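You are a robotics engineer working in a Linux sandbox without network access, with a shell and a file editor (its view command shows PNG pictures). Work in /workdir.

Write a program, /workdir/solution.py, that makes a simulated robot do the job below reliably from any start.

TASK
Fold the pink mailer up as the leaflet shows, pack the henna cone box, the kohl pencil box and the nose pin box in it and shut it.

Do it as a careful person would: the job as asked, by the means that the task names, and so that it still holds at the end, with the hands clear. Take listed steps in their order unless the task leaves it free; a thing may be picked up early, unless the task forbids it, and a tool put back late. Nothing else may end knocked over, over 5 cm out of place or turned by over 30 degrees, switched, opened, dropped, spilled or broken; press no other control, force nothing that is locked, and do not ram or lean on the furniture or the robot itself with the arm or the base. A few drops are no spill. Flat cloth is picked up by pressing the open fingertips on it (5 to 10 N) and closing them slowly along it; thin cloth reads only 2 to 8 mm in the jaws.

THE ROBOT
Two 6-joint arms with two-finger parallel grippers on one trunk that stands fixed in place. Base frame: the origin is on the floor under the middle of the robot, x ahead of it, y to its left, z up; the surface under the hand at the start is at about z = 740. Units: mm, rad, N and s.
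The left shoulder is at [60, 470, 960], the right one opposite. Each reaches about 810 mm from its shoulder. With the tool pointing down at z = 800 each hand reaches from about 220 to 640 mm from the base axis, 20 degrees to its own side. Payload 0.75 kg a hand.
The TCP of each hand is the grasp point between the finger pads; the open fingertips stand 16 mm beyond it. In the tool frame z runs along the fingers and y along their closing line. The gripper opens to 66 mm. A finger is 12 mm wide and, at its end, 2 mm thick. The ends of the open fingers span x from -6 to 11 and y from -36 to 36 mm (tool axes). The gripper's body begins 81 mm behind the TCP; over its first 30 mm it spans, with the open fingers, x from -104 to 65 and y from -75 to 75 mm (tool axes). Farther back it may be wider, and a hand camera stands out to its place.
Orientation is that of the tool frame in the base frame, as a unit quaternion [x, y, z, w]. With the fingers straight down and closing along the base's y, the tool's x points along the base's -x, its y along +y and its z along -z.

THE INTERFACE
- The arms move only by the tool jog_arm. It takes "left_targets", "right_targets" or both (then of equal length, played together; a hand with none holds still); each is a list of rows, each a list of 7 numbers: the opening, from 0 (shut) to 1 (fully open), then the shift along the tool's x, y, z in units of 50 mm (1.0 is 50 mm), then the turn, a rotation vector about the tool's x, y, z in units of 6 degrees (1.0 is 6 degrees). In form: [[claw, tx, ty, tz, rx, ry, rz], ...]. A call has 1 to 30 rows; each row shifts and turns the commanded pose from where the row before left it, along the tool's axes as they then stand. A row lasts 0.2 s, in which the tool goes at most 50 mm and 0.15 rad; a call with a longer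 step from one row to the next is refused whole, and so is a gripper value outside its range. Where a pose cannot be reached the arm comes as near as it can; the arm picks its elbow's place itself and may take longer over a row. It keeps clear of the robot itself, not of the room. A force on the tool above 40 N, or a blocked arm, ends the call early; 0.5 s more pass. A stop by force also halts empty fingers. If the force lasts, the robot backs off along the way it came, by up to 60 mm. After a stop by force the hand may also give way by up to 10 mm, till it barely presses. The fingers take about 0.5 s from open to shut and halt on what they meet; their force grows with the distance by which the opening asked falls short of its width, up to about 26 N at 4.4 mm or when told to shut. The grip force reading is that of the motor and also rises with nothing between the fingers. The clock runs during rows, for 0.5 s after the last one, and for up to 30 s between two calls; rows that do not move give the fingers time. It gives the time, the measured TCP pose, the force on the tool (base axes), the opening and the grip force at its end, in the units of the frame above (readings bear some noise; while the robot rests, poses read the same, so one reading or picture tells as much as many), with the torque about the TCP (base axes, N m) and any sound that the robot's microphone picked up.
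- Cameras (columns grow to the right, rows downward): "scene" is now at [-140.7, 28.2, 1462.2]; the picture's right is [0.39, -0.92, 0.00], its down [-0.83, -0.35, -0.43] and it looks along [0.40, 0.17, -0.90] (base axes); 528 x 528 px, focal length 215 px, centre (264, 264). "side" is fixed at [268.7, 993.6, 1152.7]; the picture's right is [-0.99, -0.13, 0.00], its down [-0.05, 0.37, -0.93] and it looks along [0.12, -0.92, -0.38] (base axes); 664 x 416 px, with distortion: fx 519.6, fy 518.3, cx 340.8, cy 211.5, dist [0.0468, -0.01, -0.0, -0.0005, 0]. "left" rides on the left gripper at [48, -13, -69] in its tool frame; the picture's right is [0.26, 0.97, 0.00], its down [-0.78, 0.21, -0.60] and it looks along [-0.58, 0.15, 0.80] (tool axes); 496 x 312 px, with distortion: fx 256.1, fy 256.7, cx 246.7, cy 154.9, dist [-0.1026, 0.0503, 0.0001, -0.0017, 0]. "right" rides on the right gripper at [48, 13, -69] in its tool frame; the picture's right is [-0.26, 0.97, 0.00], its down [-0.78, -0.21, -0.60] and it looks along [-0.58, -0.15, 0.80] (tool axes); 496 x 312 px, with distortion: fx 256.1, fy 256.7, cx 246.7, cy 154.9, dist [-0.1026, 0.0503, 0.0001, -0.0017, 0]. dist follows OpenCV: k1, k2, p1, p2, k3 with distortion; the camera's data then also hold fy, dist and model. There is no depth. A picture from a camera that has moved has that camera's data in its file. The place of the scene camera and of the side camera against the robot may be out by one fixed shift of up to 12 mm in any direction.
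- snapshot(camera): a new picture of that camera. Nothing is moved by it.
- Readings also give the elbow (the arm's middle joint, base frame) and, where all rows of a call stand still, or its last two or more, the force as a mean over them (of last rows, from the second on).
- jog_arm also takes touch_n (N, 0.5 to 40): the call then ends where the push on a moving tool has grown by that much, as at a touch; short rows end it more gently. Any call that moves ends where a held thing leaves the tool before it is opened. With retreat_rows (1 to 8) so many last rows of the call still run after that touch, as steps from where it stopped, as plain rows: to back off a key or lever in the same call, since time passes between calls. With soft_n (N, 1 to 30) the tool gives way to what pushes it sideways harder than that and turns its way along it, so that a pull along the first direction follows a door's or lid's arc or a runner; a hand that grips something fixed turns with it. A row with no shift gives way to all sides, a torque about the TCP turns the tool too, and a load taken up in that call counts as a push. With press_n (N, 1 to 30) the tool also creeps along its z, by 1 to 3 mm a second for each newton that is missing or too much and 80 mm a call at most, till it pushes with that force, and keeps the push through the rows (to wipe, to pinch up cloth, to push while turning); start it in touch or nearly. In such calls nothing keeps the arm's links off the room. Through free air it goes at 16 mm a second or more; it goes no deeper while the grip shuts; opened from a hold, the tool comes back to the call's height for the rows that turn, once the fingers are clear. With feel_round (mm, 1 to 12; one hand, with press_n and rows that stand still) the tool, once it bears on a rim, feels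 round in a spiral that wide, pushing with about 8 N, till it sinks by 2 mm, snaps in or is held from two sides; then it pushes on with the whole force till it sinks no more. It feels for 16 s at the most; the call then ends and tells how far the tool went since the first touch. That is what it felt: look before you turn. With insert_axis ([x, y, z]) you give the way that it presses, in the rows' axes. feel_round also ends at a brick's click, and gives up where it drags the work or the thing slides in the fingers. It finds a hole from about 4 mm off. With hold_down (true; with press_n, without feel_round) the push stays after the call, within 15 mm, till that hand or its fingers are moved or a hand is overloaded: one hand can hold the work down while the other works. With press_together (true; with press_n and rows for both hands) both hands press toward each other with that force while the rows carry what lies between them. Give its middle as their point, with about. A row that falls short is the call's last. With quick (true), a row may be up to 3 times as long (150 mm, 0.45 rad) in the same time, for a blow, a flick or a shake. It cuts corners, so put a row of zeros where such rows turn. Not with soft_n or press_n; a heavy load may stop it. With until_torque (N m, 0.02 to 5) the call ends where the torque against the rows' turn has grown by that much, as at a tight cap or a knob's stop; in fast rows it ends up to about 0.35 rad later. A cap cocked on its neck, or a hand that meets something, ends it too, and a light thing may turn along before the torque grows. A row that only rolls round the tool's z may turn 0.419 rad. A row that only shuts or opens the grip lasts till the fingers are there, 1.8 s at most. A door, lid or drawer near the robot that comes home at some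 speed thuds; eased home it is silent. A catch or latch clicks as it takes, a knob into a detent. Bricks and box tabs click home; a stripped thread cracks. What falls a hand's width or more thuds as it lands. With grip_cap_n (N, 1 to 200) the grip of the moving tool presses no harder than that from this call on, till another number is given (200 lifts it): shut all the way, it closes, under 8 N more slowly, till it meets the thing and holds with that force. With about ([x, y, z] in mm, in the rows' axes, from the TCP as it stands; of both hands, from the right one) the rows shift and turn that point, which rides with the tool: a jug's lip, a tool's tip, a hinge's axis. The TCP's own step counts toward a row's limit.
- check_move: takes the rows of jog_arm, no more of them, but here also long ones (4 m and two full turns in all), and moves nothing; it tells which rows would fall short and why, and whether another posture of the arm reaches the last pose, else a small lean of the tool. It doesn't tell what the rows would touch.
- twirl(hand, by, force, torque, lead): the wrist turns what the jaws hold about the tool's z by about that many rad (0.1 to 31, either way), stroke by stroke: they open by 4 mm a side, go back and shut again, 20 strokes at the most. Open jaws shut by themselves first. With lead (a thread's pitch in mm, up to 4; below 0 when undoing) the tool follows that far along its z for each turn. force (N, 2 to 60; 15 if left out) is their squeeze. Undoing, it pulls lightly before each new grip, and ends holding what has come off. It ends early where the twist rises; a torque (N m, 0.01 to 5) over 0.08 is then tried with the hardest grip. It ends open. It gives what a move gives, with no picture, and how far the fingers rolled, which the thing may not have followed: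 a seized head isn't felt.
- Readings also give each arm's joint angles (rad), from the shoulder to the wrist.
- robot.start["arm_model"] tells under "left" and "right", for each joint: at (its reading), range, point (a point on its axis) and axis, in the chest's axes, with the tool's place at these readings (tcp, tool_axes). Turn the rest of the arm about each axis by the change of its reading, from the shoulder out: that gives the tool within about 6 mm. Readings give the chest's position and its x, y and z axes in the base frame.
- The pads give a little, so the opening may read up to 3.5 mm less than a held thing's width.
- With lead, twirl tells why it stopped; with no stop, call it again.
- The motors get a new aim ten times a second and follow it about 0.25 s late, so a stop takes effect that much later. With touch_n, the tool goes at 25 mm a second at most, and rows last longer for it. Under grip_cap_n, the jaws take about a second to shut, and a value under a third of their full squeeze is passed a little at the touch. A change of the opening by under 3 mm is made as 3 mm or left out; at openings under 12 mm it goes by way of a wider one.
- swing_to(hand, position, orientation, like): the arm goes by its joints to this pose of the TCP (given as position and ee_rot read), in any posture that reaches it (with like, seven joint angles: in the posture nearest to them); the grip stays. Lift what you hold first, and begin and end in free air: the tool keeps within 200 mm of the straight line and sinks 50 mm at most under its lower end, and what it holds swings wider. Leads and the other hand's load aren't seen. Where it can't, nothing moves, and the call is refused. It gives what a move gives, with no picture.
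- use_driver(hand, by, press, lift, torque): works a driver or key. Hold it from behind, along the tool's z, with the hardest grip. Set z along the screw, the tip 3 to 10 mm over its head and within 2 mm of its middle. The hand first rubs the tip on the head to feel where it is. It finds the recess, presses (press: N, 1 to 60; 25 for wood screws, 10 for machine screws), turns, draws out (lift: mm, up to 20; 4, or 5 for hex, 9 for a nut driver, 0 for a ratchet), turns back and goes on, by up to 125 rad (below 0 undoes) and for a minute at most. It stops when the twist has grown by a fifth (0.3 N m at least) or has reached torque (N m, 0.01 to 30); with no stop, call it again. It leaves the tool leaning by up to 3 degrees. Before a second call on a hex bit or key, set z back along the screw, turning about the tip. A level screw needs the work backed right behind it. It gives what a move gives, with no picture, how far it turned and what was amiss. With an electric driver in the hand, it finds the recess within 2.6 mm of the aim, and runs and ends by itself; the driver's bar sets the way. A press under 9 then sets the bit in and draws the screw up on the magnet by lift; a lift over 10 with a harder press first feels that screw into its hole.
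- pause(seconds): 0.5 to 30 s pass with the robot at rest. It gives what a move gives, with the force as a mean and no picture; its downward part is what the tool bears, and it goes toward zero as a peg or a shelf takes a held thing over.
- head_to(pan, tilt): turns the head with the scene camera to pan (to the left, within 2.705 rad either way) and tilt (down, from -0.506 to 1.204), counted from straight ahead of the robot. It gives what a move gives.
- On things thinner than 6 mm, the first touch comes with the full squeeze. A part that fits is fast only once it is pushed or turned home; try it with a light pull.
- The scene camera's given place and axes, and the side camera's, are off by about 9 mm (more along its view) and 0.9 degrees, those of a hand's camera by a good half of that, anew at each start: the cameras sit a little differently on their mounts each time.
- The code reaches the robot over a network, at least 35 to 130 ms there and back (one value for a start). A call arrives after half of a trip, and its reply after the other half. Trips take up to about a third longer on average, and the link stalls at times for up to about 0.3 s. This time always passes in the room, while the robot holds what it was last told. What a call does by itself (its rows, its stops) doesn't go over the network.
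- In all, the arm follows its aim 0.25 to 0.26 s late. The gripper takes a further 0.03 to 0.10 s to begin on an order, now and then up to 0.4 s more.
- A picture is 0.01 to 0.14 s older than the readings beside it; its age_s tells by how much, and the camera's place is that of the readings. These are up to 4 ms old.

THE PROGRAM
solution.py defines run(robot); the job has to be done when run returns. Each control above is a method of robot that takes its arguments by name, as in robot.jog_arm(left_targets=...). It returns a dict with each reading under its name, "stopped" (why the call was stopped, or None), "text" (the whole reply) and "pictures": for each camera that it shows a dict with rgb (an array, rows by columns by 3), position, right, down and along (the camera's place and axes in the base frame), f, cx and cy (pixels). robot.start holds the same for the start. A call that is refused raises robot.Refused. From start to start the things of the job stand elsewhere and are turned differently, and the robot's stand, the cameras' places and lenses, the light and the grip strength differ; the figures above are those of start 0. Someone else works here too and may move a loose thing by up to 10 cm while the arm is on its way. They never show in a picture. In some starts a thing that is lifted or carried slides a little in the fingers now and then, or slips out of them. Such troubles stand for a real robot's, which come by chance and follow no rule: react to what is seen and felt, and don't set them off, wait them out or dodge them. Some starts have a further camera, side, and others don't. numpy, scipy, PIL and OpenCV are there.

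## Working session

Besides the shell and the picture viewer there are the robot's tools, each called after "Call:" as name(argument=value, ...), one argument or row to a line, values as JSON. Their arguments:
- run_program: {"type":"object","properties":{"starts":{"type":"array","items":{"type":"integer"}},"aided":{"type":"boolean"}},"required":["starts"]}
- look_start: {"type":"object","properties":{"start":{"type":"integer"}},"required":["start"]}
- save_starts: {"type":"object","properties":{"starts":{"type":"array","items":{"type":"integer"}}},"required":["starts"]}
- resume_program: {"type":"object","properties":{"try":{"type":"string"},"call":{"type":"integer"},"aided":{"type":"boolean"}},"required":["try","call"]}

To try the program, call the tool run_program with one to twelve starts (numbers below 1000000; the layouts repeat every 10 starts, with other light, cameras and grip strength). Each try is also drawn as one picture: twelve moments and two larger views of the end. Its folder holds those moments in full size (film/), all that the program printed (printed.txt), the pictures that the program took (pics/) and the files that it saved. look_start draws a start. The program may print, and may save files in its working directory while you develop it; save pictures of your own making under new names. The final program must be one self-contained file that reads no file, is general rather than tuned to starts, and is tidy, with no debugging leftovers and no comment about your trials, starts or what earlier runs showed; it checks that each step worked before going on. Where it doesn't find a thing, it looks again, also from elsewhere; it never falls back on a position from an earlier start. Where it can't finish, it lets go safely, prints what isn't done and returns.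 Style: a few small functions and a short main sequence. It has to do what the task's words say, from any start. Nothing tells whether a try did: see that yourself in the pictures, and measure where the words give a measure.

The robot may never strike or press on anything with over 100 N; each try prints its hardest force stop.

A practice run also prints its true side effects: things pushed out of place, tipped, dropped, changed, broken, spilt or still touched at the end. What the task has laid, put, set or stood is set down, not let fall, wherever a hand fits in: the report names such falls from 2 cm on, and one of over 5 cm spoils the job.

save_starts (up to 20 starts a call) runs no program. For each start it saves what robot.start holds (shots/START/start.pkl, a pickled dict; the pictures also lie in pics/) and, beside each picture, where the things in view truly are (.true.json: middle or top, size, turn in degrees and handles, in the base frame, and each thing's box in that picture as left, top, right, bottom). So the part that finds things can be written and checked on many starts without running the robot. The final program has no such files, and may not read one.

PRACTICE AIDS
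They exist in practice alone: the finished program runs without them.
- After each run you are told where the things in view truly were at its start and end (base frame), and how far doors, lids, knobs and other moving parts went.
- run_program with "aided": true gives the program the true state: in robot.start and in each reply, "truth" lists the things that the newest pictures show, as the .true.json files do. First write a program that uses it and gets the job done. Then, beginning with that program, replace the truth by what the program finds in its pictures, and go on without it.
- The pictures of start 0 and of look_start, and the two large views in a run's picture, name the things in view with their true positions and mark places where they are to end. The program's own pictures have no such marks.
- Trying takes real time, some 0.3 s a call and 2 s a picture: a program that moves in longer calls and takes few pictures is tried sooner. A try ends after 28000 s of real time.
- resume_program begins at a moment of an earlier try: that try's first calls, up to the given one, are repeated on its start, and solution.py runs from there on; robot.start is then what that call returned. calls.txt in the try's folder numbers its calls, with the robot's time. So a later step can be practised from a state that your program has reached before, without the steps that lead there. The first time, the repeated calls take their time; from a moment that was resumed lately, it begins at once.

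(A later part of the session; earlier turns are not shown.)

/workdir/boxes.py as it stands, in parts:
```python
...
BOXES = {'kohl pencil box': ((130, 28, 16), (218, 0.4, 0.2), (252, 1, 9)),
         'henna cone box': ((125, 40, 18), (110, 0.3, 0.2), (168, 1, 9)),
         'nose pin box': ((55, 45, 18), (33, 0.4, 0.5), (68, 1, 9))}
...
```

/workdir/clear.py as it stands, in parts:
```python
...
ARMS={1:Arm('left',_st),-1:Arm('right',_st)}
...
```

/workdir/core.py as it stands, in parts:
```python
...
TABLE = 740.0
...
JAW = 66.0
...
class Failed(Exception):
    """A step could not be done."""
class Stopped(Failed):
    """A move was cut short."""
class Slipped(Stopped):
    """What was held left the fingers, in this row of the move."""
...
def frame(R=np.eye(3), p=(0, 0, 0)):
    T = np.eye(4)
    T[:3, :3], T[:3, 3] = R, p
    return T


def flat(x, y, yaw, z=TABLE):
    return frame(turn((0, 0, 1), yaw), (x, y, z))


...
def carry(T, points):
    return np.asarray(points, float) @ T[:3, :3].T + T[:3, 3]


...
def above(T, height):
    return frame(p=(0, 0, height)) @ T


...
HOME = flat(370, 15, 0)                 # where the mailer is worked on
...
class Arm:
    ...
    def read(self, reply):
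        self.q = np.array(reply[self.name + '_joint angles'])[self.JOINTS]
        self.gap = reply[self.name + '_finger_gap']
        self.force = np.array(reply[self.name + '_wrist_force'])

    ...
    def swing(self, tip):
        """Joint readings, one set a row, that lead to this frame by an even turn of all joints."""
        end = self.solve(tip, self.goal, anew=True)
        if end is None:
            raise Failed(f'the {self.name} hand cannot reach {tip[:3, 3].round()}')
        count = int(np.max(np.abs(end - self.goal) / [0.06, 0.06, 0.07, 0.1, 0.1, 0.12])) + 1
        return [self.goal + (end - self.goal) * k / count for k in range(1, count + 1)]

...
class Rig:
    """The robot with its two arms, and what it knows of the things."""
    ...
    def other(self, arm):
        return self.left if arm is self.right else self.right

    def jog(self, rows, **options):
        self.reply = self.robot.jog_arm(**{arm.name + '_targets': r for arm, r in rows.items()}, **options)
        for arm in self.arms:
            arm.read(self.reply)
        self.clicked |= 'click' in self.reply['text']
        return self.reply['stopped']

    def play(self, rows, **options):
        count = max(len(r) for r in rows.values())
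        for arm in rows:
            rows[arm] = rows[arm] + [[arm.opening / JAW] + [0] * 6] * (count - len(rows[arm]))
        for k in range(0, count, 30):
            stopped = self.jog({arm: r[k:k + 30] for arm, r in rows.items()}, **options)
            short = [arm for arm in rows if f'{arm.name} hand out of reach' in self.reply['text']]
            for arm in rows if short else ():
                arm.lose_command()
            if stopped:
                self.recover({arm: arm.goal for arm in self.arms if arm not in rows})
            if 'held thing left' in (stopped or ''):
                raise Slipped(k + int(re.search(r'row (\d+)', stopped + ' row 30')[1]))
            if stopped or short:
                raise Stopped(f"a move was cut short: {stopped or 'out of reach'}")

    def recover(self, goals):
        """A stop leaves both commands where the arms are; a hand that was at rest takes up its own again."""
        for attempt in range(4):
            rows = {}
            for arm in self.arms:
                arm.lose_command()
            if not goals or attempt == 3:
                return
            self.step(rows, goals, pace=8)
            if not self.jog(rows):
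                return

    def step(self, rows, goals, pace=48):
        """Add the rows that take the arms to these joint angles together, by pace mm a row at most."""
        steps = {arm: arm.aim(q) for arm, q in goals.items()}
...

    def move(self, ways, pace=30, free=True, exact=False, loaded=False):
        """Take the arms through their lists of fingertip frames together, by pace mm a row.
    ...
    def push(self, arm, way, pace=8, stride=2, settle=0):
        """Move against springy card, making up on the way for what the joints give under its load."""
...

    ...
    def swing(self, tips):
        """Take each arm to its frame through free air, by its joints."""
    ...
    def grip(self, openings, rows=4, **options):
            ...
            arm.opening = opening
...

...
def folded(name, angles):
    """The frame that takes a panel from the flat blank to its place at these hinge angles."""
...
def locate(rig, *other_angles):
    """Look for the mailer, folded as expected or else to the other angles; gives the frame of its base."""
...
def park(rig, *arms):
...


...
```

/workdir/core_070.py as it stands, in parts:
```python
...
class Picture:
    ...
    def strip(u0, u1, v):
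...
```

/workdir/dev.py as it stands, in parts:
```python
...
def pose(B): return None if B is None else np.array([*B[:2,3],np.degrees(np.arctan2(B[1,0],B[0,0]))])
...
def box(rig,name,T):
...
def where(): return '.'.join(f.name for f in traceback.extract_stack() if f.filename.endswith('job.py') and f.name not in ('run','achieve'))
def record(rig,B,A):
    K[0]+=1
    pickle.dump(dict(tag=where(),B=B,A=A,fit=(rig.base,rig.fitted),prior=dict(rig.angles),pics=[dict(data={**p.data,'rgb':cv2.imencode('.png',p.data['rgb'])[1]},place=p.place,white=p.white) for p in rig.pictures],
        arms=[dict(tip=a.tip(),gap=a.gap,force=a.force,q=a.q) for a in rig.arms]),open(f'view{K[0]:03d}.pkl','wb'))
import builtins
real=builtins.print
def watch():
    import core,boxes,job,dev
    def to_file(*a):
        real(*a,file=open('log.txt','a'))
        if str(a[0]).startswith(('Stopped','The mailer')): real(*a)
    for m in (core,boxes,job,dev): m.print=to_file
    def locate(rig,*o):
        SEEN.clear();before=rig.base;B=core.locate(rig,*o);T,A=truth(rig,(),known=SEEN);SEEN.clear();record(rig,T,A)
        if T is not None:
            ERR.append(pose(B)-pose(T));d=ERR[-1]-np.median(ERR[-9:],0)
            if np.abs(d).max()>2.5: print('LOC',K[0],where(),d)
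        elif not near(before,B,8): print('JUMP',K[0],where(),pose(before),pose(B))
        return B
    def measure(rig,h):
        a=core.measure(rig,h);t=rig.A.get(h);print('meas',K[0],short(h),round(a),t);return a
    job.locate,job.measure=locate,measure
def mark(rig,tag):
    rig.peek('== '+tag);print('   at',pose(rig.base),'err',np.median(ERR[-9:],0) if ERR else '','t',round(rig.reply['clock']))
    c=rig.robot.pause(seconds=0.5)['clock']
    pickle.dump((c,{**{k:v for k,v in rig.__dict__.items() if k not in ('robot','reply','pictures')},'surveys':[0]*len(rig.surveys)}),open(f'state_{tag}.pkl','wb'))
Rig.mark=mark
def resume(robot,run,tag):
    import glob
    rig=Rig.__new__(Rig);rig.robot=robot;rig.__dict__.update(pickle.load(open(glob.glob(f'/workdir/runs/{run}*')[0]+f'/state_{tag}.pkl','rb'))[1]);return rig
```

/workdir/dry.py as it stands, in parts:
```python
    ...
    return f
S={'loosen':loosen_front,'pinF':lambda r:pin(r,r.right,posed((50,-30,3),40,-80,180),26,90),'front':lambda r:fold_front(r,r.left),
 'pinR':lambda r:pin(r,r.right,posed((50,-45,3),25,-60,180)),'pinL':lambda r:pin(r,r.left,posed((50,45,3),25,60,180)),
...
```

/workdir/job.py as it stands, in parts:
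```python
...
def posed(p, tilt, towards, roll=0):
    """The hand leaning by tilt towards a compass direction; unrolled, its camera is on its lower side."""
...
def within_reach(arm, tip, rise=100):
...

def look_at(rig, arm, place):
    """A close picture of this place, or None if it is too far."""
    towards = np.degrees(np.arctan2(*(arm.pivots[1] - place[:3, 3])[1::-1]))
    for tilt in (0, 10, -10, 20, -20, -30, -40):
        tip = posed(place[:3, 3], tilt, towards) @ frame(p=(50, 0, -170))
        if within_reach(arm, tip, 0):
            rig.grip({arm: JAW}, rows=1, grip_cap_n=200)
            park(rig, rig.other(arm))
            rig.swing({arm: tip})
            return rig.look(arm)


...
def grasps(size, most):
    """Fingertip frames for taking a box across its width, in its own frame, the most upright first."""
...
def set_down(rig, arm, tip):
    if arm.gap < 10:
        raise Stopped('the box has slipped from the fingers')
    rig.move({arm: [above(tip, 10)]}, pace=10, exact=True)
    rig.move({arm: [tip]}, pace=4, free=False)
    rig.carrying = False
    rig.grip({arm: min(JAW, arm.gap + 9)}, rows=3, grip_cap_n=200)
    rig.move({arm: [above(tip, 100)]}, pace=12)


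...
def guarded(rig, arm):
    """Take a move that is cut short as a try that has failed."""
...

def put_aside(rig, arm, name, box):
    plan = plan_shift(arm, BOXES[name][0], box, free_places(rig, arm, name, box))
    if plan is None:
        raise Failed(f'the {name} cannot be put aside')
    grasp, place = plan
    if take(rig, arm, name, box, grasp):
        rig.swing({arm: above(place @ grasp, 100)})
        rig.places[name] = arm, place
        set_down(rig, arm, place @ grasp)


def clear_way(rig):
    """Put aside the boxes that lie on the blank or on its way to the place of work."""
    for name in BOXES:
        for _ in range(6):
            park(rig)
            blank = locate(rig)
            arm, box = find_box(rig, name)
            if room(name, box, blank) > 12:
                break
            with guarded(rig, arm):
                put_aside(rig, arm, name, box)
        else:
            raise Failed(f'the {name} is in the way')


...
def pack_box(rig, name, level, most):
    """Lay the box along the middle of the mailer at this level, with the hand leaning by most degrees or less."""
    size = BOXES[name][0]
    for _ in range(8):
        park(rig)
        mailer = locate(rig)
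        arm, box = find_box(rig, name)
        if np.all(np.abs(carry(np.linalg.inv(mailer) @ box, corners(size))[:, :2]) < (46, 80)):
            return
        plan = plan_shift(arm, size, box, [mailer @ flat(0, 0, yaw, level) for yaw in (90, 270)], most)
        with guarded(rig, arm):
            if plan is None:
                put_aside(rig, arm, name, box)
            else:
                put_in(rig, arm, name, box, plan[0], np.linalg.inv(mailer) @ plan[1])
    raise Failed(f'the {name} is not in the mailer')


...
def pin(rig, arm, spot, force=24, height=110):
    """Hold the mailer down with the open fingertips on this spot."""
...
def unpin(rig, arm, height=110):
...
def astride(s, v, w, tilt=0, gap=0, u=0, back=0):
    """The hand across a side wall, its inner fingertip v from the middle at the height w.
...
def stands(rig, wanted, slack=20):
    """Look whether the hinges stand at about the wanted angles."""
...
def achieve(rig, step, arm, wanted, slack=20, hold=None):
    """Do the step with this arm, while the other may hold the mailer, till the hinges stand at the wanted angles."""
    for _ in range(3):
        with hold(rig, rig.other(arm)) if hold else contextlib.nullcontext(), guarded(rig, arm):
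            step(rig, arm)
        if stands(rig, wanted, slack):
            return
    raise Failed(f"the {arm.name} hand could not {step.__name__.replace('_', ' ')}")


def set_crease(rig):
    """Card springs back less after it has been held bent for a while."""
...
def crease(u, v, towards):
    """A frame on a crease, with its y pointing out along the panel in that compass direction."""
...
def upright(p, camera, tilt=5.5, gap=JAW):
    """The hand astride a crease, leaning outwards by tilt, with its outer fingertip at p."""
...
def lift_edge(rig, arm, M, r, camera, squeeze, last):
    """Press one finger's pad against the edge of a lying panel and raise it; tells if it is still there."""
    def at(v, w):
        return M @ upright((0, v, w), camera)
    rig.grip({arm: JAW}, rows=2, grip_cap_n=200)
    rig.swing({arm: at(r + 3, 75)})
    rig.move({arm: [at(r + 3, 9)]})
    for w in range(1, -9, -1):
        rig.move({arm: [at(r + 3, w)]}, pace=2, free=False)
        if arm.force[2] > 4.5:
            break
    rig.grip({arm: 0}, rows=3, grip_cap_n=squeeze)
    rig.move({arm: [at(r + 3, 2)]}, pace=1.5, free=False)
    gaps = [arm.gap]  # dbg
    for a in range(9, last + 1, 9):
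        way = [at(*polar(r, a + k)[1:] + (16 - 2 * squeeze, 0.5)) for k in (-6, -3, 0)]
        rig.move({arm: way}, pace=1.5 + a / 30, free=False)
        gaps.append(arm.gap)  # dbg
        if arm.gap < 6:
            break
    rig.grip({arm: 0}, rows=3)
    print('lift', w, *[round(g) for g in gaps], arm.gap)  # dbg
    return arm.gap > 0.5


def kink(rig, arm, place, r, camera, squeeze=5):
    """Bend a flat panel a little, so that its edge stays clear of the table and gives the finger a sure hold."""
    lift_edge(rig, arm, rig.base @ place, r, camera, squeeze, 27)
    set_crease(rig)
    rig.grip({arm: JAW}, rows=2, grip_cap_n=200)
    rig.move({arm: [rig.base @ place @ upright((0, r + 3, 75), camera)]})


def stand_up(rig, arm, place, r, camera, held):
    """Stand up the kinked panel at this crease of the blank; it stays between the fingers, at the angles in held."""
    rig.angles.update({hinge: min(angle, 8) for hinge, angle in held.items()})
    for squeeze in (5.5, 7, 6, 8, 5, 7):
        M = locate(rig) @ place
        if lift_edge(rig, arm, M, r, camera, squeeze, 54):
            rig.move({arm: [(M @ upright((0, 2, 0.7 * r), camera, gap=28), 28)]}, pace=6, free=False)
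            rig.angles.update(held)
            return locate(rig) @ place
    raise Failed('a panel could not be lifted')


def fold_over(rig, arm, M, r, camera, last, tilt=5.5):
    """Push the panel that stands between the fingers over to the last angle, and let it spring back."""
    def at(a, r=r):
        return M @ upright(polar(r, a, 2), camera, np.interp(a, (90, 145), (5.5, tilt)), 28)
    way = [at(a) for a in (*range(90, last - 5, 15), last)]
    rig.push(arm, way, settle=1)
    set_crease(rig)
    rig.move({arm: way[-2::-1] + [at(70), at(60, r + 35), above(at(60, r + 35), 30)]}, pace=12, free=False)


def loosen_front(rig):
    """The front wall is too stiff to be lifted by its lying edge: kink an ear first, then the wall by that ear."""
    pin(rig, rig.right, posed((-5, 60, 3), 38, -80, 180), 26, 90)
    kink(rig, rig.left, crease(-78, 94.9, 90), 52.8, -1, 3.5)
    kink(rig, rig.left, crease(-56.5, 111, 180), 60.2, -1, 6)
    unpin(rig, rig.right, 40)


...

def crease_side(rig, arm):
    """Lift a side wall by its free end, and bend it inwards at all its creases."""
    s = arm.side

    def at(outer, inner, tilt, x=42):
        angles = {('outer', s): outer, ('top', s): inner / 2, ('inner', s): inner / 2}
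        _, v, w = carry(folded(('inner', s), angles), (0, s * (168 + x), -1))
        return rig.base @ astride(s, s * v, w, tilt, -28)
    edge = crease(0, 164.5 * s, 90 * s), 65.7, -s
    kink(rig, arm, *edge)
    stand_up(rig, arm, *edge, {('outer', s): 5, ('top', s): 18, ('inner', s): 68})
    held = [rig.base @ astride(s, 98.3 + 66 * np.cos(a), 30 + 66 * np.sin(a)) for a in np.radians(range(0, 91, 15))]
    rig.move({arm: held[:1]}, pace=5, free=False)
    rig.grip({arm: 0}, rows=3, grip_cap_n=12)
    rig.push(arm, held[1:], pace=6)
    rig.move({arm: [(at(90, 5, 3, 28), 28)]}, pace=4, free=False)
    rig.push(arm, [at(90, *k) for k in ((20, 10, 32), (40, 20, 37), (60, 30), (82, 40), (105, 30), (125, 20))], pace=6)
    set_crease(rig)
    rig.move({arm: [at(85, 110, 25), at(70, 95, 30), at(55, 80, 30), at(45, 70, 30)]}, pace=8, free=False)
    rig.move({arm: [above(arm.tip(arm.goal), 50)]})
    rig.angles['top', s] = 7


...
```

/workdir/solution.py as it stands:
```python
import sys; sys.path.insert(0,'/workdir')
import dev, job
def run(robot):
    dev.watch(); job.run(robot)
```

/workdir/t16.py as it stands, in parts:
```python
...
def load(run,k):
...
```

```bash
cd /workdir && cat clear.py
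```

```text
from dev import *
from scipy.spatial import cKDTree
def _box(x,y,z,n=6):
    g=[np.linspace(a,b,max(2,int(abs(b-a)/n)+1)) for a,b in (x,y,z)]
    P=np.stack(np.meshgrid(*g,indexing='ij'),-1);m=np.zeros(P.shape[:3],bool);m[[0,-1]]=m[:,[0,-1]]=m[:,:,[0,-1]]=True
    return P[m]
import functools
@functools.cache
def hand_points(gap,side=1):
    out={}
    for s,n in ((1,'+'),(-1,'-')):
        f=[]
        for d in np.r_[0:70:2.5]:
            for x in np.linspace(-4.6-0.358*min(d,62),5+0.208*min(d,62),3+int(d/8)):
                for y in (0,1+0.41*min(d,58)): f.append((x,s*(gap/2+y),-d))
        f=np.array(f);out['tip'+n]=f[f[:,2]>-9];out['fin'+n]=np.r_[f[f[:,2]<=-9],_box((-22,18),(s*gap/2,s*(gap/2+25)),(-88,-70))]
    out['rail']=_box((-22,16),(-76,76),(-113,-89))
    out['cam']=_box((20,61),(-13*side-12,-13*side+12),(-110,-87))
    out['d405']=_box((-119,-25),(-22,22),(-155,-112),9)
    out['body']=_box((-32,22),(-22,22),(-235,-113),9)
    return out
def panel_dist(P,name,A):
    T=folded(name,A);Q=carry(np.linalg.inv(T),P);poly=np.array(PANELS[name][3],float)
    a,b=poly,np.roll(poly,-1,0);d=b-a
    t=np.clip(((Q[:,None,:2]-a)*d).sum(2)/(d*d).sum(1),0,1);e=np.linalg.norm(Q[:,None,:2]-a-t[...,None]*d,axis=2).min(1)
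    cr=d[:,0]*(Q[:,None,1]-a[:,1])-d[:,1]*(Q[:,None,0]-a[:,0]);ins=(cr>=0).all(1)|(cr<=0).all(1)
    return np.hypot(np.where(ins,0,e),np.maximum(np.abs(Q[:,2]-1.5)-1.5,0))
from job import *
_st=pickle.load(open('/workdir/shots/16/start.pkl','rb'))
ARMS={1:Arm('left',_st),-1:Arm('right',_st)}
W={1:1,-1:1}
def check(hands,A,B=HOME,skip=(),lim=10,q={}):
    """hands: {side:(tip frame in base, gap)} -> {what:clearance}"""
    out={};pts={}
    for s,(T,gap) in hands.items():
        n='LR'[s<0];arm=ARMS[s];hp={k:carry(T,v) for k,v in hand_points(gap,s).items()};pts[s]=np.concatenate(list(hp.values()))
        j=arm.solve(T,q[s]) if q.get(s) is not None else arm.solve(T,arm.zero,anew=W[s])
        if j is None: out[n+' IK']=-99
        else:
            if q.get(s) is not None and np.abs(j-q[s]).max()>0.6: out[n+' jump']=-np.abs(j-q[s]).max()
            if abs(j[4])<0.2: out[n+' sing']=abs(j[4])
        q[s]=j
        for k,P in hp.items():
            Q=carry(np.linalg.inv(B),P)
            if k[:3] not in('tip','fin'): out[f'{n}{k}/table']=Q[:,2].min()
            elif Q[:,2].min()<0: out[f'{n}{k}/table']=Q[:,2].min()
            out[f'{n}{k}/plate']=np.hypot(np.maximum(P[:,0]-165,0),np.maximum(P[:,2]-835,0)).min()-12
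            for name in PANELS:
                if np.linalg.norm(Q.mean(0)-carry(folded(name,A),(*np.mean(PANELS[name][3],0),0)))>210: continue
                key=f'{n}{k}/{short(name)}'
                if not any(x in key for x in skip): out[key]=panel_dist(Q,name,A).min()
    if len(pts)==2: out['hands']=cKDTree(pts[1]).query(pts[-1])[0].min()-25
    return {k:v for k,v in out.items() if v<lim}
def sweep(states,skip=(),lim=8,B=HOME):
    worst={};q={}
    for lab,hands,A in states:
        for k,v in check(hands,A,B,skip,lim,q).items(): worst.setdefault(k,[]).append((v,str(lab)))
    print('; '.join(f'{k} {min(v)[0]:.0f}@{min(v)[1]}[{v[0][1]}..{v[-1][1]}]' for k,v in sorted(worst.items(),key=lambda kv:min(kv[1])[0])) or 'clear',{s:None if j is None else j.round(1).tolist() for s,j in q.items()})

def best(make,grid,A,skip=(),n=4,B=HOME,cap=25):
    res=[]
    for g in itertools.product(*grid):
        c=check(make(*g),A,B,skip,cap,{});k=min(c,key=c.get) if c else '';res.append((round(min(c.values(),default=cap),1),g,k))
    res.sort(key=lambda r:-r[0]);return ' | '.join(f'{r[0]} {r[1]} {r[2]}' for r in res[:n])
def swings(s,poses,gap,A,other=None,skip=(),lim=10,B=HOME):
    arm=ARMS[s];arm.goal=arm.solve(poses[0],arm.zero,anew=1);st=[]
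    for i,T in enumerate(poses[1:]):
        W_=arm.swing(T)
        st+=[(f'{i}.{k*10//len(W_)}',{s:(arm.tip(q),gap),**({-s:other} if other else {})},A) for k,q in enumerate(W_)];arm.goal=W_[-1]
    worst={}
    for lab,hands,A in st:
        for k,v in check(hands,A,B,skip,lim,{}).items():
            if k[0]=='LR'[s<0] or k=='hands': worst.setdefault(k,[]).append((v,lab))
    print('; '.join(f'{k} {min(v)[0]:.0f}@{min(v)[1]}' for k,v in sorted(worst.items(),key=lambda kv:min(kv[1])[0]) if 'sing' not in k) or 'clear')
BOX={'front':90,'back':90,**{(n,s):90 for n in ('outer','top','inner','front ear','back ear','wing') for s in (1,-1)}}
```

```bash
cd /workdir && python - <<'E'
s=open('hh.py').read()
s=s.replace("def body(","Arm.pressing=lambda s,tip,force,point=None:above(tip,-4)\ndef body(")
open('hh.py','w').write(s)
E
time python hh.py
```

```text
kink.lift_edge:439l 37 fin- fin- [-62.  70.  49.]
kink.lift_edge:441l 34 fin- fin- [-60.  68.  46.]
fold_back_ear.fold_over:483l 31 rail cam [ 68.   1. 135.]
fold_back_ear.fold_over:485l 34 rail cam [ 68.   3. 139.]
pin.approach:212l 33 cam cam [ 62.  12. 218.]
fold_back_ear.fold_over:483r 31 cam rail [ 66.  18. 122.]
fold_back_ear.fold_over:485r 34 cam rail [ 67.  21. 128.]
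raise_back.take_back_ear:584r 33 rail d405 [ -8. -55. 116.]
fold_walls.raise_back:598r 28 rail fin- [ -6. -55. 110.]
fold_walls.raise_back:600r 27 rail fin- [ -6. -55. 110.]
raise_back.unpin:289l 24 rail fin- [ -2. -55. 107.]
raise_back.unpin:290l 11 fin+ rail [  7. -37. 138.]
fold_walls.raise_back:602l 10 fin+ rail [  8. -22. 144.]
fold_walls.close_side:625l 28 rail rail [-69.   5. 110.]
fold_walls.let_go:373r 37 rail rail [-59.  14. 120.]
fold_walls.let_go:375r 37 rail rail [-62.  14. 125.]
fold_walls.bend_lid_back:642r 35 body d405 [-77.  68. 210.]
latch_side.press_top:657r 18 rail tip- [-36.  14. 119.]
latch_side.press_top:658r 12 rail d405 [-59.  14. 134.]
latch_side.press_top:659r 11 rail d405 [-39.  14. 124.]
latch_side.press_top:663r 11 rail d405 [-39.  14. 124.]
latch_side.press_top:667r 11 rail d405 [-42.  14. 129.]
latch_side.press_top:668r 19 fin- fin+ [-18.  63.  96.]
kink.lift_edge:438r 23 rail tip- [-48.  14. 140.]
fold_walls.close_side:625r 28 rail rail [-67.  14. 108.]
fold_walls.let_go:373l 37 rail rail [-48.  14. 140.]
fold_walls.let_go:375l 37 rail rail [-42.  14. 125.]
latch_side.press_top:657l 5 tip+ rail [-42. -19. 122.]
latch_side.press_top:658l 12 d405 rail [-59. -11. 135.]
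latch_side.press_top:659l 11 d405 rail [-40. -12. 125.]
latch_side.press_top:663l 11 d405 rail [-40. -12. 125.]
latch_side.press_top:667l 11 d405 rail [-40. -12. 128.]
latch_side.press_top:668l 19 fin- fin+ [ -1. -68. 101.]
fold_walls:705l 24 tip+ rail [-26.  -2. 182.]
fold_walls.press_top:658r 11 rail d405 [-51.  15. 136.]
fold_walls.press_top:659r 10 fin- fin- [-19.  64. 104.]
fold_walls.press_top:663r 10 fin- fin- [-19.  64. 104.]
fold_walls.press_top:667r 11 rail d405 [-39.  15. 129.]
fold_walls.press_top:668r 18 fin- fin- [-18.  64. 101.]
real	0m7.726s
user	0m7.732s
sys	0m0.132s
```

```bash
cd /workdir && for d in runs/084_start27 runs/084_start32 runs/080_start25 runs/083_start25; do echo $d $(wc -l < $d/calls.txt) calls, $(ls $d/pics | grep -c png) pics, $(tail -1 $d/calls.txt); ls -l --time-style=full-iso $d/state_* $d/solution.py $d/film.png | awk '{print $7,$9}' | sort | cut -c1-8,19- | tr '\n' ' '; echo; done; awk '{d=$2-p;p=$2;T[$4]+=d;N[$4]++} END{for(k in T) print k,N[k],T[k]}' runs/080_start25/calls.txt; nproc; uptime
```

```text
runs/084_start27 639 calls, 193 pics, 639 1021.9 s jog_arm
00:00:00 runs/084_start27/film.png 12:39:15 runs/084_start27/solution.py 12:40:36 runs/084_start27/state_get_ready.pkl 12:44:55 runs/084_start27/state_lay_out.pkl 12:59:34 runs/084_start27/state_fold_front_and_ears.pkl 13:03:29 runs/084_start27/state_prep.pkl 
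runs/084_start32 698 calls, 214 pics, 698 1082.2 s jog_arm
00:00:00 runs/084_start32/film.png 12:39:19 runs/084_start32/solution.py 12:40:33 runs/084_start32/state_get_ready.pkl 12:44:58 runs/084_start32/state_lay_out.pkl 12:58:23 runs/084_start32/state_fold_front_and_ears.pkl 13:04:32 runs/084_start32/state_prep.pkl 
runs/080_start25 1004 calls, 297 pics, 1004 1650.9 s jog_arm
00:00:00 runs/080_start25/film.png 10:26:32 runs/080_start25/solution.py 10:27:38 runs/080_start25/state_get_ready.pkl 10:31:01 runs/080_start25/state_lay_out.pkl 10:41:18 runs/080_start25/state_fold_front_and_ears.pkl 10:45:27 runs/080_start25/state_prep.pkl 10:50:40 runs/080_start25/state_left.pkl 10:57:34 runs/080_start25/state_fold_walls.pkl 11:01:45 runs/080_start25/state_fold_wings.pkl 11:04:36 runs/080_start25/state_pack.pkl 11:05:47 runs/080_start25/state_raise_lid.pkl 11:07:34 runs/080_start25/state_crease_flap.pkl 
runs/083_start25 1061 calls, 45 pics, 1061 1762.4 s pause
00:00:00 runs/083_start25/film.png 11:50:27 runs/083_start25/solution.py 12:27:21 runs/083_start25/state_raise_lid.pkl 12:29:28 runs/083_start25/state_crease_flap.pkl 12:31:09 runs/083_start25/state_lower_lid.pkl 12:33:39 runs/083_start25/state_tuck_flap.pkl 12:33:47 runs/083_start25/state_shut.pkl 
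jog_arm 677 1497.3
swing_to 2 3.6
head_to 1 1.2
snapshot 293 45.6
pause 31 103.2
2
 13:12:16 up  6:09,  0 users,  load average: 0.18, 0.11, 0.12
```

```bash
cd /workdir && for d in runs/071* runs/080* runs/084*; do echo $d $(ls -l --time-style=full-iso $d/solution.py $d/log.txt | awk '{print substr($7,1,8)}' | sort) $(tail -1 $d/calls.txt); done
```

```text
runs/071_start22 09:11:07 09:14:20 176 216.6 s jog_arm
runs/071_start23 09:11:07 09:19:37 270 431.4 s jog_arm
runs/071_start24 09:11:07 09:47:02 1026 1583.2 s jog_arm
runs/071_start25 09:11:08 09:13:47 131 179.7 s jog_arm
runs/080_start22 10:26:32 10:58:04 741 1208.9 s jog_arm
runs/080_start23 10:26:33 11:02:13 802 1318.6 s jog_arm
runs/080_start24 10:26:33 10:56:37 676 1094.0 s jog_arm
runs/080_start25 10:26:32 11:09:07 1004 1650.9 s jog_arm
runs/084_start27 12:39:15 13:06:19 639 1021.9 s jog_arm
runs/084_start28 12:39:21 12:56:31 442 672.9 s jog_arm
runs/084_start29 12:39:21 12:40:52 50 79.9 s jog_arm
runs/084_start32 12:39:19 13:08:40 698 1082.2 s jog_arm
```

```bash
cd /workdir && cat > t20.py <<'E'
from clear import *
import json,glob
for n in range(20):
    T={}
    for f in glob.glob(f'shots/{n}/pics/*.true.json'):
        d=json.load(open(f))
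        for t in (d if isinstance(d,list) else d['things']): T[t['name']]=t
    out=[]
    for name in BOXES:
        if name not in T: out.append('--');continue
        t=T[name];box=flat(*t['centre'][:2],t['yaw']);arm=ARMS[1 if t['centre'][1]>0 else -1]
        g=[g for g in grasps(BOXES[name][0],48) if within_reach(arm,box@g)]
        out.append(f"{name[:4]} {t['centre'][:2]} {t['yaw']} d{np.hypot(*(box[:2,3]-arm.pivots[1][:2])):.0f} n{len(g)}")
    print(n,T['pink mailer']['centre'][:2],T['pink mailer']['yaw']+90,*out)
E
python t20.py
```

```text
0 [354.0, 168.0] 19.0 kohl [429.0, -138.0] -61.0 d496 n53 henn [318.0, 473.0] 151.0 d258 n34 nose [543.0, -104.0] -55.0 d606 n17
1 [310.0, 72.0] 36.0 kohl [447.0, -253.0] 32.0 d444 n20 henn [597.0, 389.0] 56.0 d543 n40 nose [592.0, -83.0] -147.0 d658 n7
2 [353.0, 43.0] -31.0 kohl [442.0, -181.0] 23.0 d479 n24 henn [608.0, 468.0] -180.0 d548 n12 nose [610.0, -107.0] -59.0 d659 n7
3 [340.0, -124.0] 17.0 kohl [602.0, -350.0] -88.0 d555 n42 henn [592.0, 347.0] 103.0 d546 n39 nose [503.0, -296.0] 0.0 d476 n81
4 [342.0, 54.0] 15.0 kohl [605.0, -302.0] -153.0 d570 n15 henn [564.0, 334.0] -67.0 d522 n40 nose [474.0, -277.0] -56.0 d457 n77
5 [317.0, 130.0] 30.0 kohl [323.0, -151.0] 146.0 d413 n54 henn [349.0, 485.0] 52.0 d289 n43 nose [515.0, -154.0] -10.0 d554 n68
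6 [330.0, 42.0] -4.0 kohl [559.0, -178.0] -93.0 d578 n30 henn [614.0, 385.0] -178.0 d560 n16 nose [668.0, -114.0] 90.0 d705 n2
7 [291.0, 118.0] -7.0 kohl [346.0, -159.0] -115.0 d423 n30 henn [363.0, 471.0] -127.0 d303 n48 nose [580.0, -183.0] -66.0 d594 n23
8 [354.0, 17.0] -26.0 kohl [584.0, -280.0] -86.0 d557 n38 henn [606.0, 277.0] -106.0 d579 n22 nose [356.0, -233.0] -170.0 d379 n91
9 [297.0, 85.0] 13.0 kohl [581.0, -70.0] 104.0 d657 n0 henn [440.0, 471.0] -11.0 d380 n28 nose [451.0, -140.0] -161.0 d512 n74
10 [354.0, 168.0] 19.0 kohl [429.0, -138.0] -61.0 d496 n53 henn [318.0, 473.0] 151.0 d258 n34 nose [543.0, -104.0] -55.0 d606 n17
11 [310.0, 72.0] 36.0 kohl [447.0, -253.0] 32.0 d444 n20 henn [597.0, 389.0] 56.0 d543 n40 nose [592.0, -83.0] -147.0 d658 n7
12 [353.0, 43.0] -31.0 kohl [442.0, -181.0] 23.0 d479 n24 henn [608.0, 468.0] -180.0 d548 n12 nose [610.0, -107.0] -59.0 d659 n7
13 [340.0, -124.0] 17.0 kohl [602.0, -350.0] -88.0 d555 n42 henn [592.0, 347.0] 103.0 d546 n39 nose [503.0, -296.0] 0.0 d476 n81
14 [342.0, 54.0] 15.0 kohl [605.0, -302.0] -153.0 d570 n15 henn [564.0, 334.0] -67.0 d522 n40 nose [474.0, -277.0] -56.0 d457 n77
15 [317.0, 130.0] 30.0 kohl [323.0, -151.0] 146.0 d413 n54 henn [349.0, 485.0] 52.0 d289 n43 nose [515.0, -154.0] -10.0 d554 n68
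16 [330.0, 42.0] -4.0 kohl [559.0, -178.0] -93.0 d578 n30 henn [614.0, 385.0] -178.0 d560 n16 nose [668.0, -114.0] 90.0 d705 n2
17 [291.0, 118.0] -7.0 kohl [346.0, -159.0] -115.0 d423 n30 henn [363.0, 471.0] -127.0 d303 n48 nose [580.0, -183.0] -66.0 d594 n23
18 [354.0, 17.0] -26.0 kohl [584.0, -280.0] -86.0 d557 n38 henn [606.0, 277.0] -106.0 d579 n22 nose [356.0, -233.0] -170.0 d379 n91
19 [297.0, 85.0] 13.0 kohl [581.0, -70.0] 104.0 d657 n0 henn [440.0, 471.0] -11.0 d380 n28 nose [451.0, -140.0] -161.0 d512 n74
```

```bash
cd /workdir && cp job.py job_084.py && cp core.py core_084.py
python - <<'E'
import re
s=open('core.py').read()
old=s[s.index("            short = [arm for arm in rows if f'{arm.name} hand out"):s.index("    def recover")]
new='''            short = 'out of reach' in self.reply['text']
            if stopped or short:
                self.recover({arm: arm.goal for arm in self.arms if arm not in rows}, self.arms if stopped else rows)
            if 'held thing left' in (stopped or ''):
                raise Slipped(k + int(re.search(r'row (\\d+)', stopped + ' row 30')[1]))
            if stopped:
                raise Stopped(f'a move was cut short: {stopped}')
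            if short and k + 30 < count:
                raise Slipped(k + 30)

'''
print(old)
E
grep -rh "out of reach" runs/*/printed.txt runs/*/log.txt 2>/dev/null | cut -c1-330 | sort | uniq -c | sort -rn | head -8
```

```text
            short = [arm for arm in rows if f'{arm.name} hand out of reach' in self.reply['text']]
            for arm in rows if short else ():
                arm.lose_command()
            if stopped:
                self.recover({arm: arm.goal for arm in self.arms if arm not in rows})
            if 'held thing left' in (stopped or ''):
                raise Slipped(k + int(re.search(r'row (\d+)', stopped + ' row 30')[1]))
            if stopped or short:
                raise Stopped(f"a move was cut short: {stopped or 'out of reach'}")


      4     raise Stopped(f"a move was cut short: {stopped or 'out of reach'}")
      2 ["left hand out of reach, approached as far as the arm can: row 1 (row 1: the arm would meet the robot's body; short by 27.0 mm and 0.0 rad)"]
      2 Stopped: a move was cut short: out of reach. Not done: folding the back and side walls, folding the wings, packing the boxes, shutting the lid.
      2 FAILED a move was cut short: out of reach ['bring_home:654', 'drag:189', 'move:279', 'play:239']
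      1 core.Stopped: a move was cut short: out of reach
      1 core.Failed: a move was cut short: ["right hand out of reach, approached as far as the arm can: row 29 (row 29: the arm would meet the robot's body; short by 18.0 mm and 0.017 rad)"]
      1 core.Failed: a move was cut short: ["left hand out of reach, approached as far as the arm can: row 3 (row 3: the arm would meet the robot's body; short by 7.0 mm and 0.0 rad)"]
      1 core.Failed: a move was cut short: ["left hand out of reach, approached as far as the arm can: row 2 (row 2: the arm would meet the robot's body; short by 22.0 mm and 0.0 rad)"]
```

```bash
cd /workdir && cat > ed.py <<'E'
def edit(fn,*pairs):
    s=open(fn).read()
    for a,b in pairs:
        assert s.count(a)==1,(s.count(a),a)
        s=s.replace(a,b)
    open(fn,'w').write(s)
def func(fn,name,new):
    """replace top-level def name (with decorator-less start) by new text"""
    import re
    s=open(fn).read();i=s.index(f'\ndef {name}(')+1;j=s.index('\n\n\n',i)
    open(fn,'w').write(s[:i]+new.strip('\n')+s[j:])
E
python - <<'E'
from ed import *
edit('core.py',("            if stopped or short:\n","            if stopped or short and k + 30 < count:\n"))
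edit('job.py',
("""def look_at(rig, arm, place):
    \"\"\"A close picture of this place, or None if it is too far.\"\"\"
    towards = np.degrees(np.arctan2(*(arm.pivots[1] - place[:3, 3])[1::-1]))
    for tilt in (0, 10, -10, 20, -20, -30, -40):
        tip = posed(place[:3, 3], tilt, towards) @ frame(p=(50, 0, -170))
""","""def facing(arm, place):
    \"\"\"A level frame at this place, with its x towards the arm's shoulder.\"\"\"
    x, y, z = place[:3, 3]
    return flat(x, y, np.degrees(np.arctan2(arm.pivots[1][1] - y, arm.pivots[1][0] - x)), z)


def look_at(rig, arm, place):
    \"\"\"A close picture of this place, or None if it is too far.\"\"\"
    for tilt in (0, 10, -10, 20, -20, -30, -40, 30):
        tip = facing(arm, place) @ posed((0, 0, 0), tilt, 0) @ frame(p=(50, 0, -170))
"""),
("""    rig.carrying = False
    rig.grip({arm: min(JAW, arm.gap + 12)}, rows=3, grip_cap_n=200)
""","""    wider, rig.carrying = 12 if rig.carrying else 24, False
    rig.grip({arm: min(JAW, arm.gap + wider)}, rows=3, grip_cap_n=200)
"""),
("""def put_aside(rig, arm, name, box):
""","""def rake(rig, arm, name, box):
    \"\"\"Draw a box that is too far to be gripped towards the shoulder, with the fingertips behind it.\"\"\"
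    place = facing(arm, box)
    depth = np.abs(place[:3, 0] @ box[:3, :3]) @ BOXES[name][0] / 2
    for tilt in range(16, 60, 6):
        behind, drawn = (place @ posed((x - depth, 0, 9), tilt, 0) for x in (-22, 40))
        if within_reach(arm, behind, 50):
            rig.grip({arm: 36}, rows=1)
            rig.swing({arm: above(behind, 50)})
            rig.move({arm: [behind, drawn, above(drawn, 60)]}, pace=8)
            rig.places[name] = arm, drawn @ np.linalg.inv(behind) @ box
            return
    raise Failed(f'the {name} is out of reach')


def put_aside(rig, arm, name, box):
"""),
("""        raise Failed(f'the {name} cannot be put aside')
""","""        return rake(rig, arm, name, box)
"""),
("""        for _ in range(6):
            park(rig)
            blank = locate(rig)""","""        for _ in range(8):
            park(rig)
            blank = locate(rig)"""),
("""        with hold(rig, rig.other(arm)) if hold else contextlib.nullcontext(), guarded(rig, arm):
            step(rig, arm)
        if stands(rig, wanted, slack):
""","""        allowed = 5
        with hold(rig, rig.other(arm)) if hold else contextlib.nullcontext(), guarded(rig, arm):
            step(rig, arm)
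            allowed = slack
        if stands(rig, wanted, allowed):
"""),
("""    rig.swing({arm: at(r + 3, 75)})
    rig.move({arm: [at(r + 3, 9)]})
    for w in range(1, -9, -1):
        rig.move({arm: [at(r + 3, w)]}, pace=2, free=False)
""","""    rig.swing({arm: at(r + 5, 75)})
    rig.move({arm: [at(r + 5, 9)]})
    for w in range(0, -7, -1):
        rig.move({arm: [at(r + 5, w)]}, pace=2, free=False)
"""),
("    rig.move({arm: [at(r + 3, 2)]}, pace=1.5, free=False)","    rig.move({arm: [at(r + 5, 2)]}, pace=1.5, free=False)"),
("""def kink(rig, arm, place, r, camera, squeeze=5):
    \"\"\"Bend a flat panel a little, so that its edge stays clear of the table and gives the finger a sure hold.\"\"\"
    lift_edge(rig, arm, rig.base @ place, r, camera, squeeze, 27)
    set_crease(rig)
""","""def kink(rig, arm, place, r, camera, last=27):
    \"\"\"Bend a flat panel a little, so that its edge stays clear of the table and gives the finger a sure hold.\"\"\"
    if any(lift_edge(rig, arm, locate(rig) @ place, r, camera, squeeze, last) for squeeze in (5, 6.5)):
        set_crease(rig)
"""),
("""            rig.move({arm: [(M @ upright((0, 2, 0.7 * r), camera, gap=28), 28)]}, pace=6, free=False)
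            rig.angles.update(held)
            return locate(rig) @ place
""","""            rig.move({arm: [M @ upright((0, -6, arm.tip(arm.goal)[2, 3] - TABLE), camera, gap=0)]}, pace=6, free=False)
            rig.move({arm: [(M @ upright((0, 6, 0.65 * r), camera, gap=16), 16)]}, pace=4, free=False)
            rig.grip({arm: 0}, rows=2)
            if arm.gap > 0.5:
                rig.angles.update(held)
                return locate(rig) @ place
"""),
("""    rig.push(arm, way, settle=1)
    set_crease(rig)
    rig.move({arm: way[-2::-1]""","""    rig.move({arm: [(way[0], 28)]}, pace=5, free=False)
    rig.push(arm, way[1:], settle=1)
    set_crease(rig)
    rig.move({arm: way[-2::-1]"""),
("""    \"\"\"The front wall is too stiff to be lifted by its lying edge: kink an ear first, then the wall by that ear.\"\"\"
    pin(rig, rig.right, posed((-5, 60, 3), 38, -80, 180), 26, 90)
    kink(rig, rig.left, crease(-78, 94.9, 90), 52.8, -1, 3.5)
    kink(rig, rig.left, crease(-56.5, 111, 180), 60.2, -1, 6)
    unpin(rig, rig.right, 40)
""","""    \"\"\"Where the front wall is too stiff to be lifted by its lying edge: kink an ear, then the wall by that ear.\"\"\"
    unpin(rig, rig.right, 40)
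    pin(rig, rig.right, posed((-5, 60, 3), 38, -80, 180), 26, 90)
    kink(rig, rig.left, crease(-78, 94.9, 90), 52.8, -1, 18)
    kink(rig, rig.left, crease(-56.5, 111, 180), 60.2, -1)
    unpin(rig, rig.right, 40)
"""),
)
E
grep -n "loosen_front" job.py
```

```text
514:def loosen_front(rig):
552:    loosen_front(rig)
```

```bash
cd /workdir && python - <<'E'
from ed import *
func('job.py','kink','''
def kink(rig, arm, place, r, camera, last=27):
    """Bend a flat panel a little, so that its edge stays clear of the table; tells whether it came up."""
    lifted = any(lift_edge(rig, arm, locate(rig) @ place, r, camera, squeeze, last) for squeeze in (5, 6.5, 5.5))
    if lifted:
        set_crease(rig)
    rig.grip({arm: JAW}, rows=2, grip_cap_n=200)
    rig.move({arm: [rig.base @ place @ upright((0, r + 5, 75), camera)]})
    return lifted
''')
func('job.py','loosen_front','''
def kink_front(rig):
    """Kink the front wall. Where it is too stiff to come up by its lying edge, an ear gives a better hold."""
    left, right = rig.arms
    for _ in range(4):
        pin(rig, right, posed((50, -30, 3), 40, -80, 180), 25, 90)
        if kink(rig, left, crease(-56.5, 20, 180), 63.1, -1):
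            return
        park(rig, left)
        unpin(rig, right, 40)
        pin(rig, right, posed((-5, 60, 3), 38, -80, 180), 25, 90)
        if kink(rig, left, crease(-78, 94.9, 90), 52.8, -1, 18):
            kink(rig, left, crease(-56.5, 111, 180), 60.2, -1)
        unpin(rig, right, 40)
    raise Failed('the front wall cannot be lifted')
''')
edit('job.py',("""    loosen_front(rig)
    pin(rig, rig.right, posed((50, -30, 3), 40, -80, 180), 26, 90)
    achieve(rig, fold_front, rig.left, {'front': 80})
""","""    kink_front(rig)
    achieve(rig, fold_front, rig.left, {'front': 83}, 12)
"""))
func('job.py','crease_side','''
def behind_side(rig, arm, outer, inner, tilt, x=42, gap=28):
    """The hand with its outer finger behind a side wall's free end, x from its crease, at these angles."""
    s = arm.side
    angles = {('outer', s): outer, ('top', s): inner / 2, ('inner', s): inner / 2}
    _, v, w = carry(folded(('inner', s), angles), (0, s * (168 + x), -1))
    return rig.base @ astride(s, s * v, w, tilt, -gap)


def raise_side(rig, arm):
    """Take a side wall by its free end, lying or already bent up, and draw it upright."""
    s, outer = arm.side, rig.angles.get(('outer', arm.side), 0)
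    if outer < 15:
        stand_up(rig, arm, crease(0, 164.5 * s, 90 * s), 65.7, -s, {('outer', s): 5, ('top', s): 18, ('inner', s): 68})
    else:
        inner = rig.fitted['top', s] + rig.fitted['inner', s]
        far, close = (behind_side(rig, arm, outer, inner, np.clip(90 - outer - inner, 0, 55), x, 0) for x in (110, 22))
        rig.grip({arm: JAW}, rows=1, grip_cap_n=200)
        rig.swing({arm: far})
        rig.move({arm: [close]}, pace=12, free=False)
    rig.grip({arm: 0}, rows=3, grip_cap_n=12)
    rig.push(arm, [rig.base @ astride(s, 98.3 + 66 * np.cos(a), 36 + 62 * np.sin(a))
                   for a in np.radians(np.linspace(min(outer + 15, 90), 90, 6))], pace=6)
    rig.grip({arm: 10}, rows=2)


def crease_side(rig, arm):
    """Raise a side wall, and bend it inwards at all its creases."""
    def at(*key):
        return behind_side(rig, arm, *key)
    raise_side(rig, arm)
    rig.move({arm: [(at(90, 5, 3, 28), 28)]}, pace=4, free=False)
    rig.push(arm, [at(90, *k) for k in ((20, 10, 32), (40, 20, 37), (60, 30), (82, 40), (105, 30), (125, 20))], pace=6)
    set_crease(rig)
    rig.move({arm: [at(85, 110, 25), at(70, 95, 30), at(55, 80, 30), at(45, 70, 30)]}, pace=8, free=False)
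    rig.move({arm: [above(arm.tip(arm.goal), 50)]})
    rig.angles['top', arm.side] = 7
''')
E
sed -n '/^def raise_side/,/^def crease_side/p' job.py | head -5
```

```text
def raise_side(rig, arm):
    """Take a side wall by its free end, lying or already bent up, and draw it upright."""
    s, outer = arm.side, rig.angles.get(('outer', arm.side), 0)
    if outer < 15:
        stand_up(rig, arm, crease(0, 164.5 * s, 90 * s), 65.7, -s, {('outer', s): 5, ('top', s): 18, ('inner', s): 68})
```

```bash
cd /workdir && python - <<'E'
from ed import *
func('job.py','raise_side','''
def raise_side(rig, arm):
    """Take a side wall by its free end, lying or already bent up, and draw it upright."""
    s, outer = arm.side, rig.angles.get(('outer', arm.side), 0)

    def held(a):
        return rig.base @ astride(s, 98.3 + 66 * np.cos(np.radians(a)), 30 + 61 * np.sin(np.radians(a)))
    if outer < 15:
        stand_up(rig, arm, crease(0, 164.5 * s, 90 * s), 65.7, -s, {('outer', s): 5, ('top', s): 18, ('inner', s): 68})
        rig.grip({arm: 16}, rows=2)
        rig.move({arm: [held(0)]}, pace=5, free=False)
    else:
        inner = rig.fitted['top', s] + rig.fitted['inner', s]
        far, close = (behind_side(rig, arm, outer, inner, np.clip(90 - outer - inner, 0, 55), x, 0) for x in (110, 20))
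        rig.grip({arm: JAW}, rows=1, grip_cap_n=200)
        rig.swing({arm: far})
        rig.move({arm: [close]}, pace=12, free=False)
    rig.grip({arm: 0}, rows=3, grip_cap_n=12)
    rig.push(arm, [held(a) for a in np.linspace(min(outer + 15, 90), 90, 6)], pace=6)
    rig.grip({arm: 14}, rows=2)
''')
edit('job.py',("""            rig.move({arm: [(M @ upright((0, 6, 0.65 * r), camera, gap=16), 16)]}, pace=4, free=False)
""","""            rig.grip({arm: 16}, rows=1)
            rig.move({arm: [M @ upright((0, 6, 0.65 * r), camera, gap=16)]}, pace=5, free=False)
"""))
edit('dev.py',("    job.locate,job.measure=locate,measure\n","""    job.locate,job.measure=locate,measure
    jog=Rig.jog
    def traced(rig,rows,**o):
        r=jog(rig,rows,**o);t=rig.reply['text'];I=np.linalg.inv(rig.base)
        st=[f for f in traceback.extract_stack() if f.filename.endswith('job.py') and f.name not in ('run','achieve')]
        real(f"{rig.reply['clock']:.1f}",'.'.join(f.name for f in st[-2:])+(f':{st[-1].lineno}' if st else ''),''.join(a.name[0] for a in rows),
             *[' '.join(f'{x:.0f}' for x in carry(I,a.tip()[:3,3]))+' F'+','.join(f'{x:.0f}' for x in a.force)+f' g{a.gap:.0f} |' for a in rig.arms],
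             'STOP '+r[:70] if r else '','CLICK' if 'click' in t else '',t[t.index('out of reach')-12:][:190] if 'out of reach' in t else '',file=open('trace.txt','a'))
        return r
    Rig.jog=traced
"""),
("""        arms=[dict(tip=a.tip(),gap=a.gap,force=a.force,q=a.q) for a in rig.arms])""","""        arms=[dict(tip=a.tip(),gap=a.gap,force=a.force,q=a.q) for a in rig.arms],clock=rig.reply['clock'],state=state(rig))"""),
("""    pickle.dump((c,{**{k:v for k,v in rig.__dict__.items() if k not in ('robot','reply','pictures')},'surveys':[0]*len(rig.surveys)}),""","    pickle.dump((c,state(rig)),"),
("def record(","def state(rig): return {**{k:v for k,v in rig.__dict__.items() if k not in ('robot','reply','pictures')},'surveys':[0]*len(rig.surveys)}\ndef record("))
edit('dry.py',("'loosen':loosen_front,","'kink':kink_front,"))
E
cat > t21.py <<'E'
from hh import *
seq=iter([False]*3+[True]*99)
le=job.lift_edge
job.lift_edge=lambda *a:(le(*a),next(seq))[1]
def again(r):
    r.angles['outer',1]=38;r.fitted.update({('top',1):3,('inner',1):32});pin(r,r.right,posed((40,-40,3),25,-60,180));crease_side(r,r.left)
    r.angles['outer',1]=20;r.fitted.update({('top',1):3,('inner',1):12});crease_side(r,r.left)
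hh([fold_front_and_ears,again],30)
r=F2(HOME)
for p in ((581,-70,104),(668,-114,40),(700,-60,120)):
    try: rake(r,r.right,'kohl pencil box',flat(*p));print(pose(r.places['kohl pencil box'][1]),r.right.tip()[:3,2])
    except Failed as e: print(e)
E
python t21.py; python dry.py crease_side front kink back_ear
```

```text
[ 531.8 -107.8  104. ] [ 0.6  0.4 -0.7]
the kohl pencil box is out of reach
the kohl pencil box is out of reach
kink
front
fold_front_earL
fold_back_earL
crease_sideL
fold_front_earR
fold_back_earR
crease_sideR
```

```bash
cd /workdir && python - <<'E'
from ed import *
func('job.py','rake','''
def rake(rig, arm, name, box):
    """Draw a box that is too far to be gripped towards the shoulder, with the fingertips behind it or else on it."""
    size, place = BOXES[name][0], facing(arm, box)
    depth = np.abs(place[:3, 0] @ box[:3, :3]) @ size / 2
    for (x, w), tilt in itertools.product(((-depth - 16, 9), (0, size[2] - 4)), range(16, 66, 4)):
        first, last = (place @ posed((x + pull, 0, w), tilt, 0) for pull in (0, 64))
        if within_reach(arm, first, 40):
            rig.grip({arm: 26}, rows=1)
            rig.swing({arm: above(first, 40)})
            rig.move({arm: [first, last, above(last, 60)]}, pace=8, free=False)
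            rig.places[name] = arm, last @ np.linalg.inv(first) @ box
            return
    raise Failed(f'the {name} is out of reach')
''')
E
python t21.py; cat solution.py
```

```text
[ 530.2 -109.   104. ] [ 0.5  0.4 -0.8]
[ 612.8 -146.3   40. ] [ 0.5  0.3 -0.8]
the kohl pencil box is out of reach
import sys; sys.path.insert(0,'/workdir')
import dev, job
def run(robot):
    dev.watch(); job.run(robot)
```

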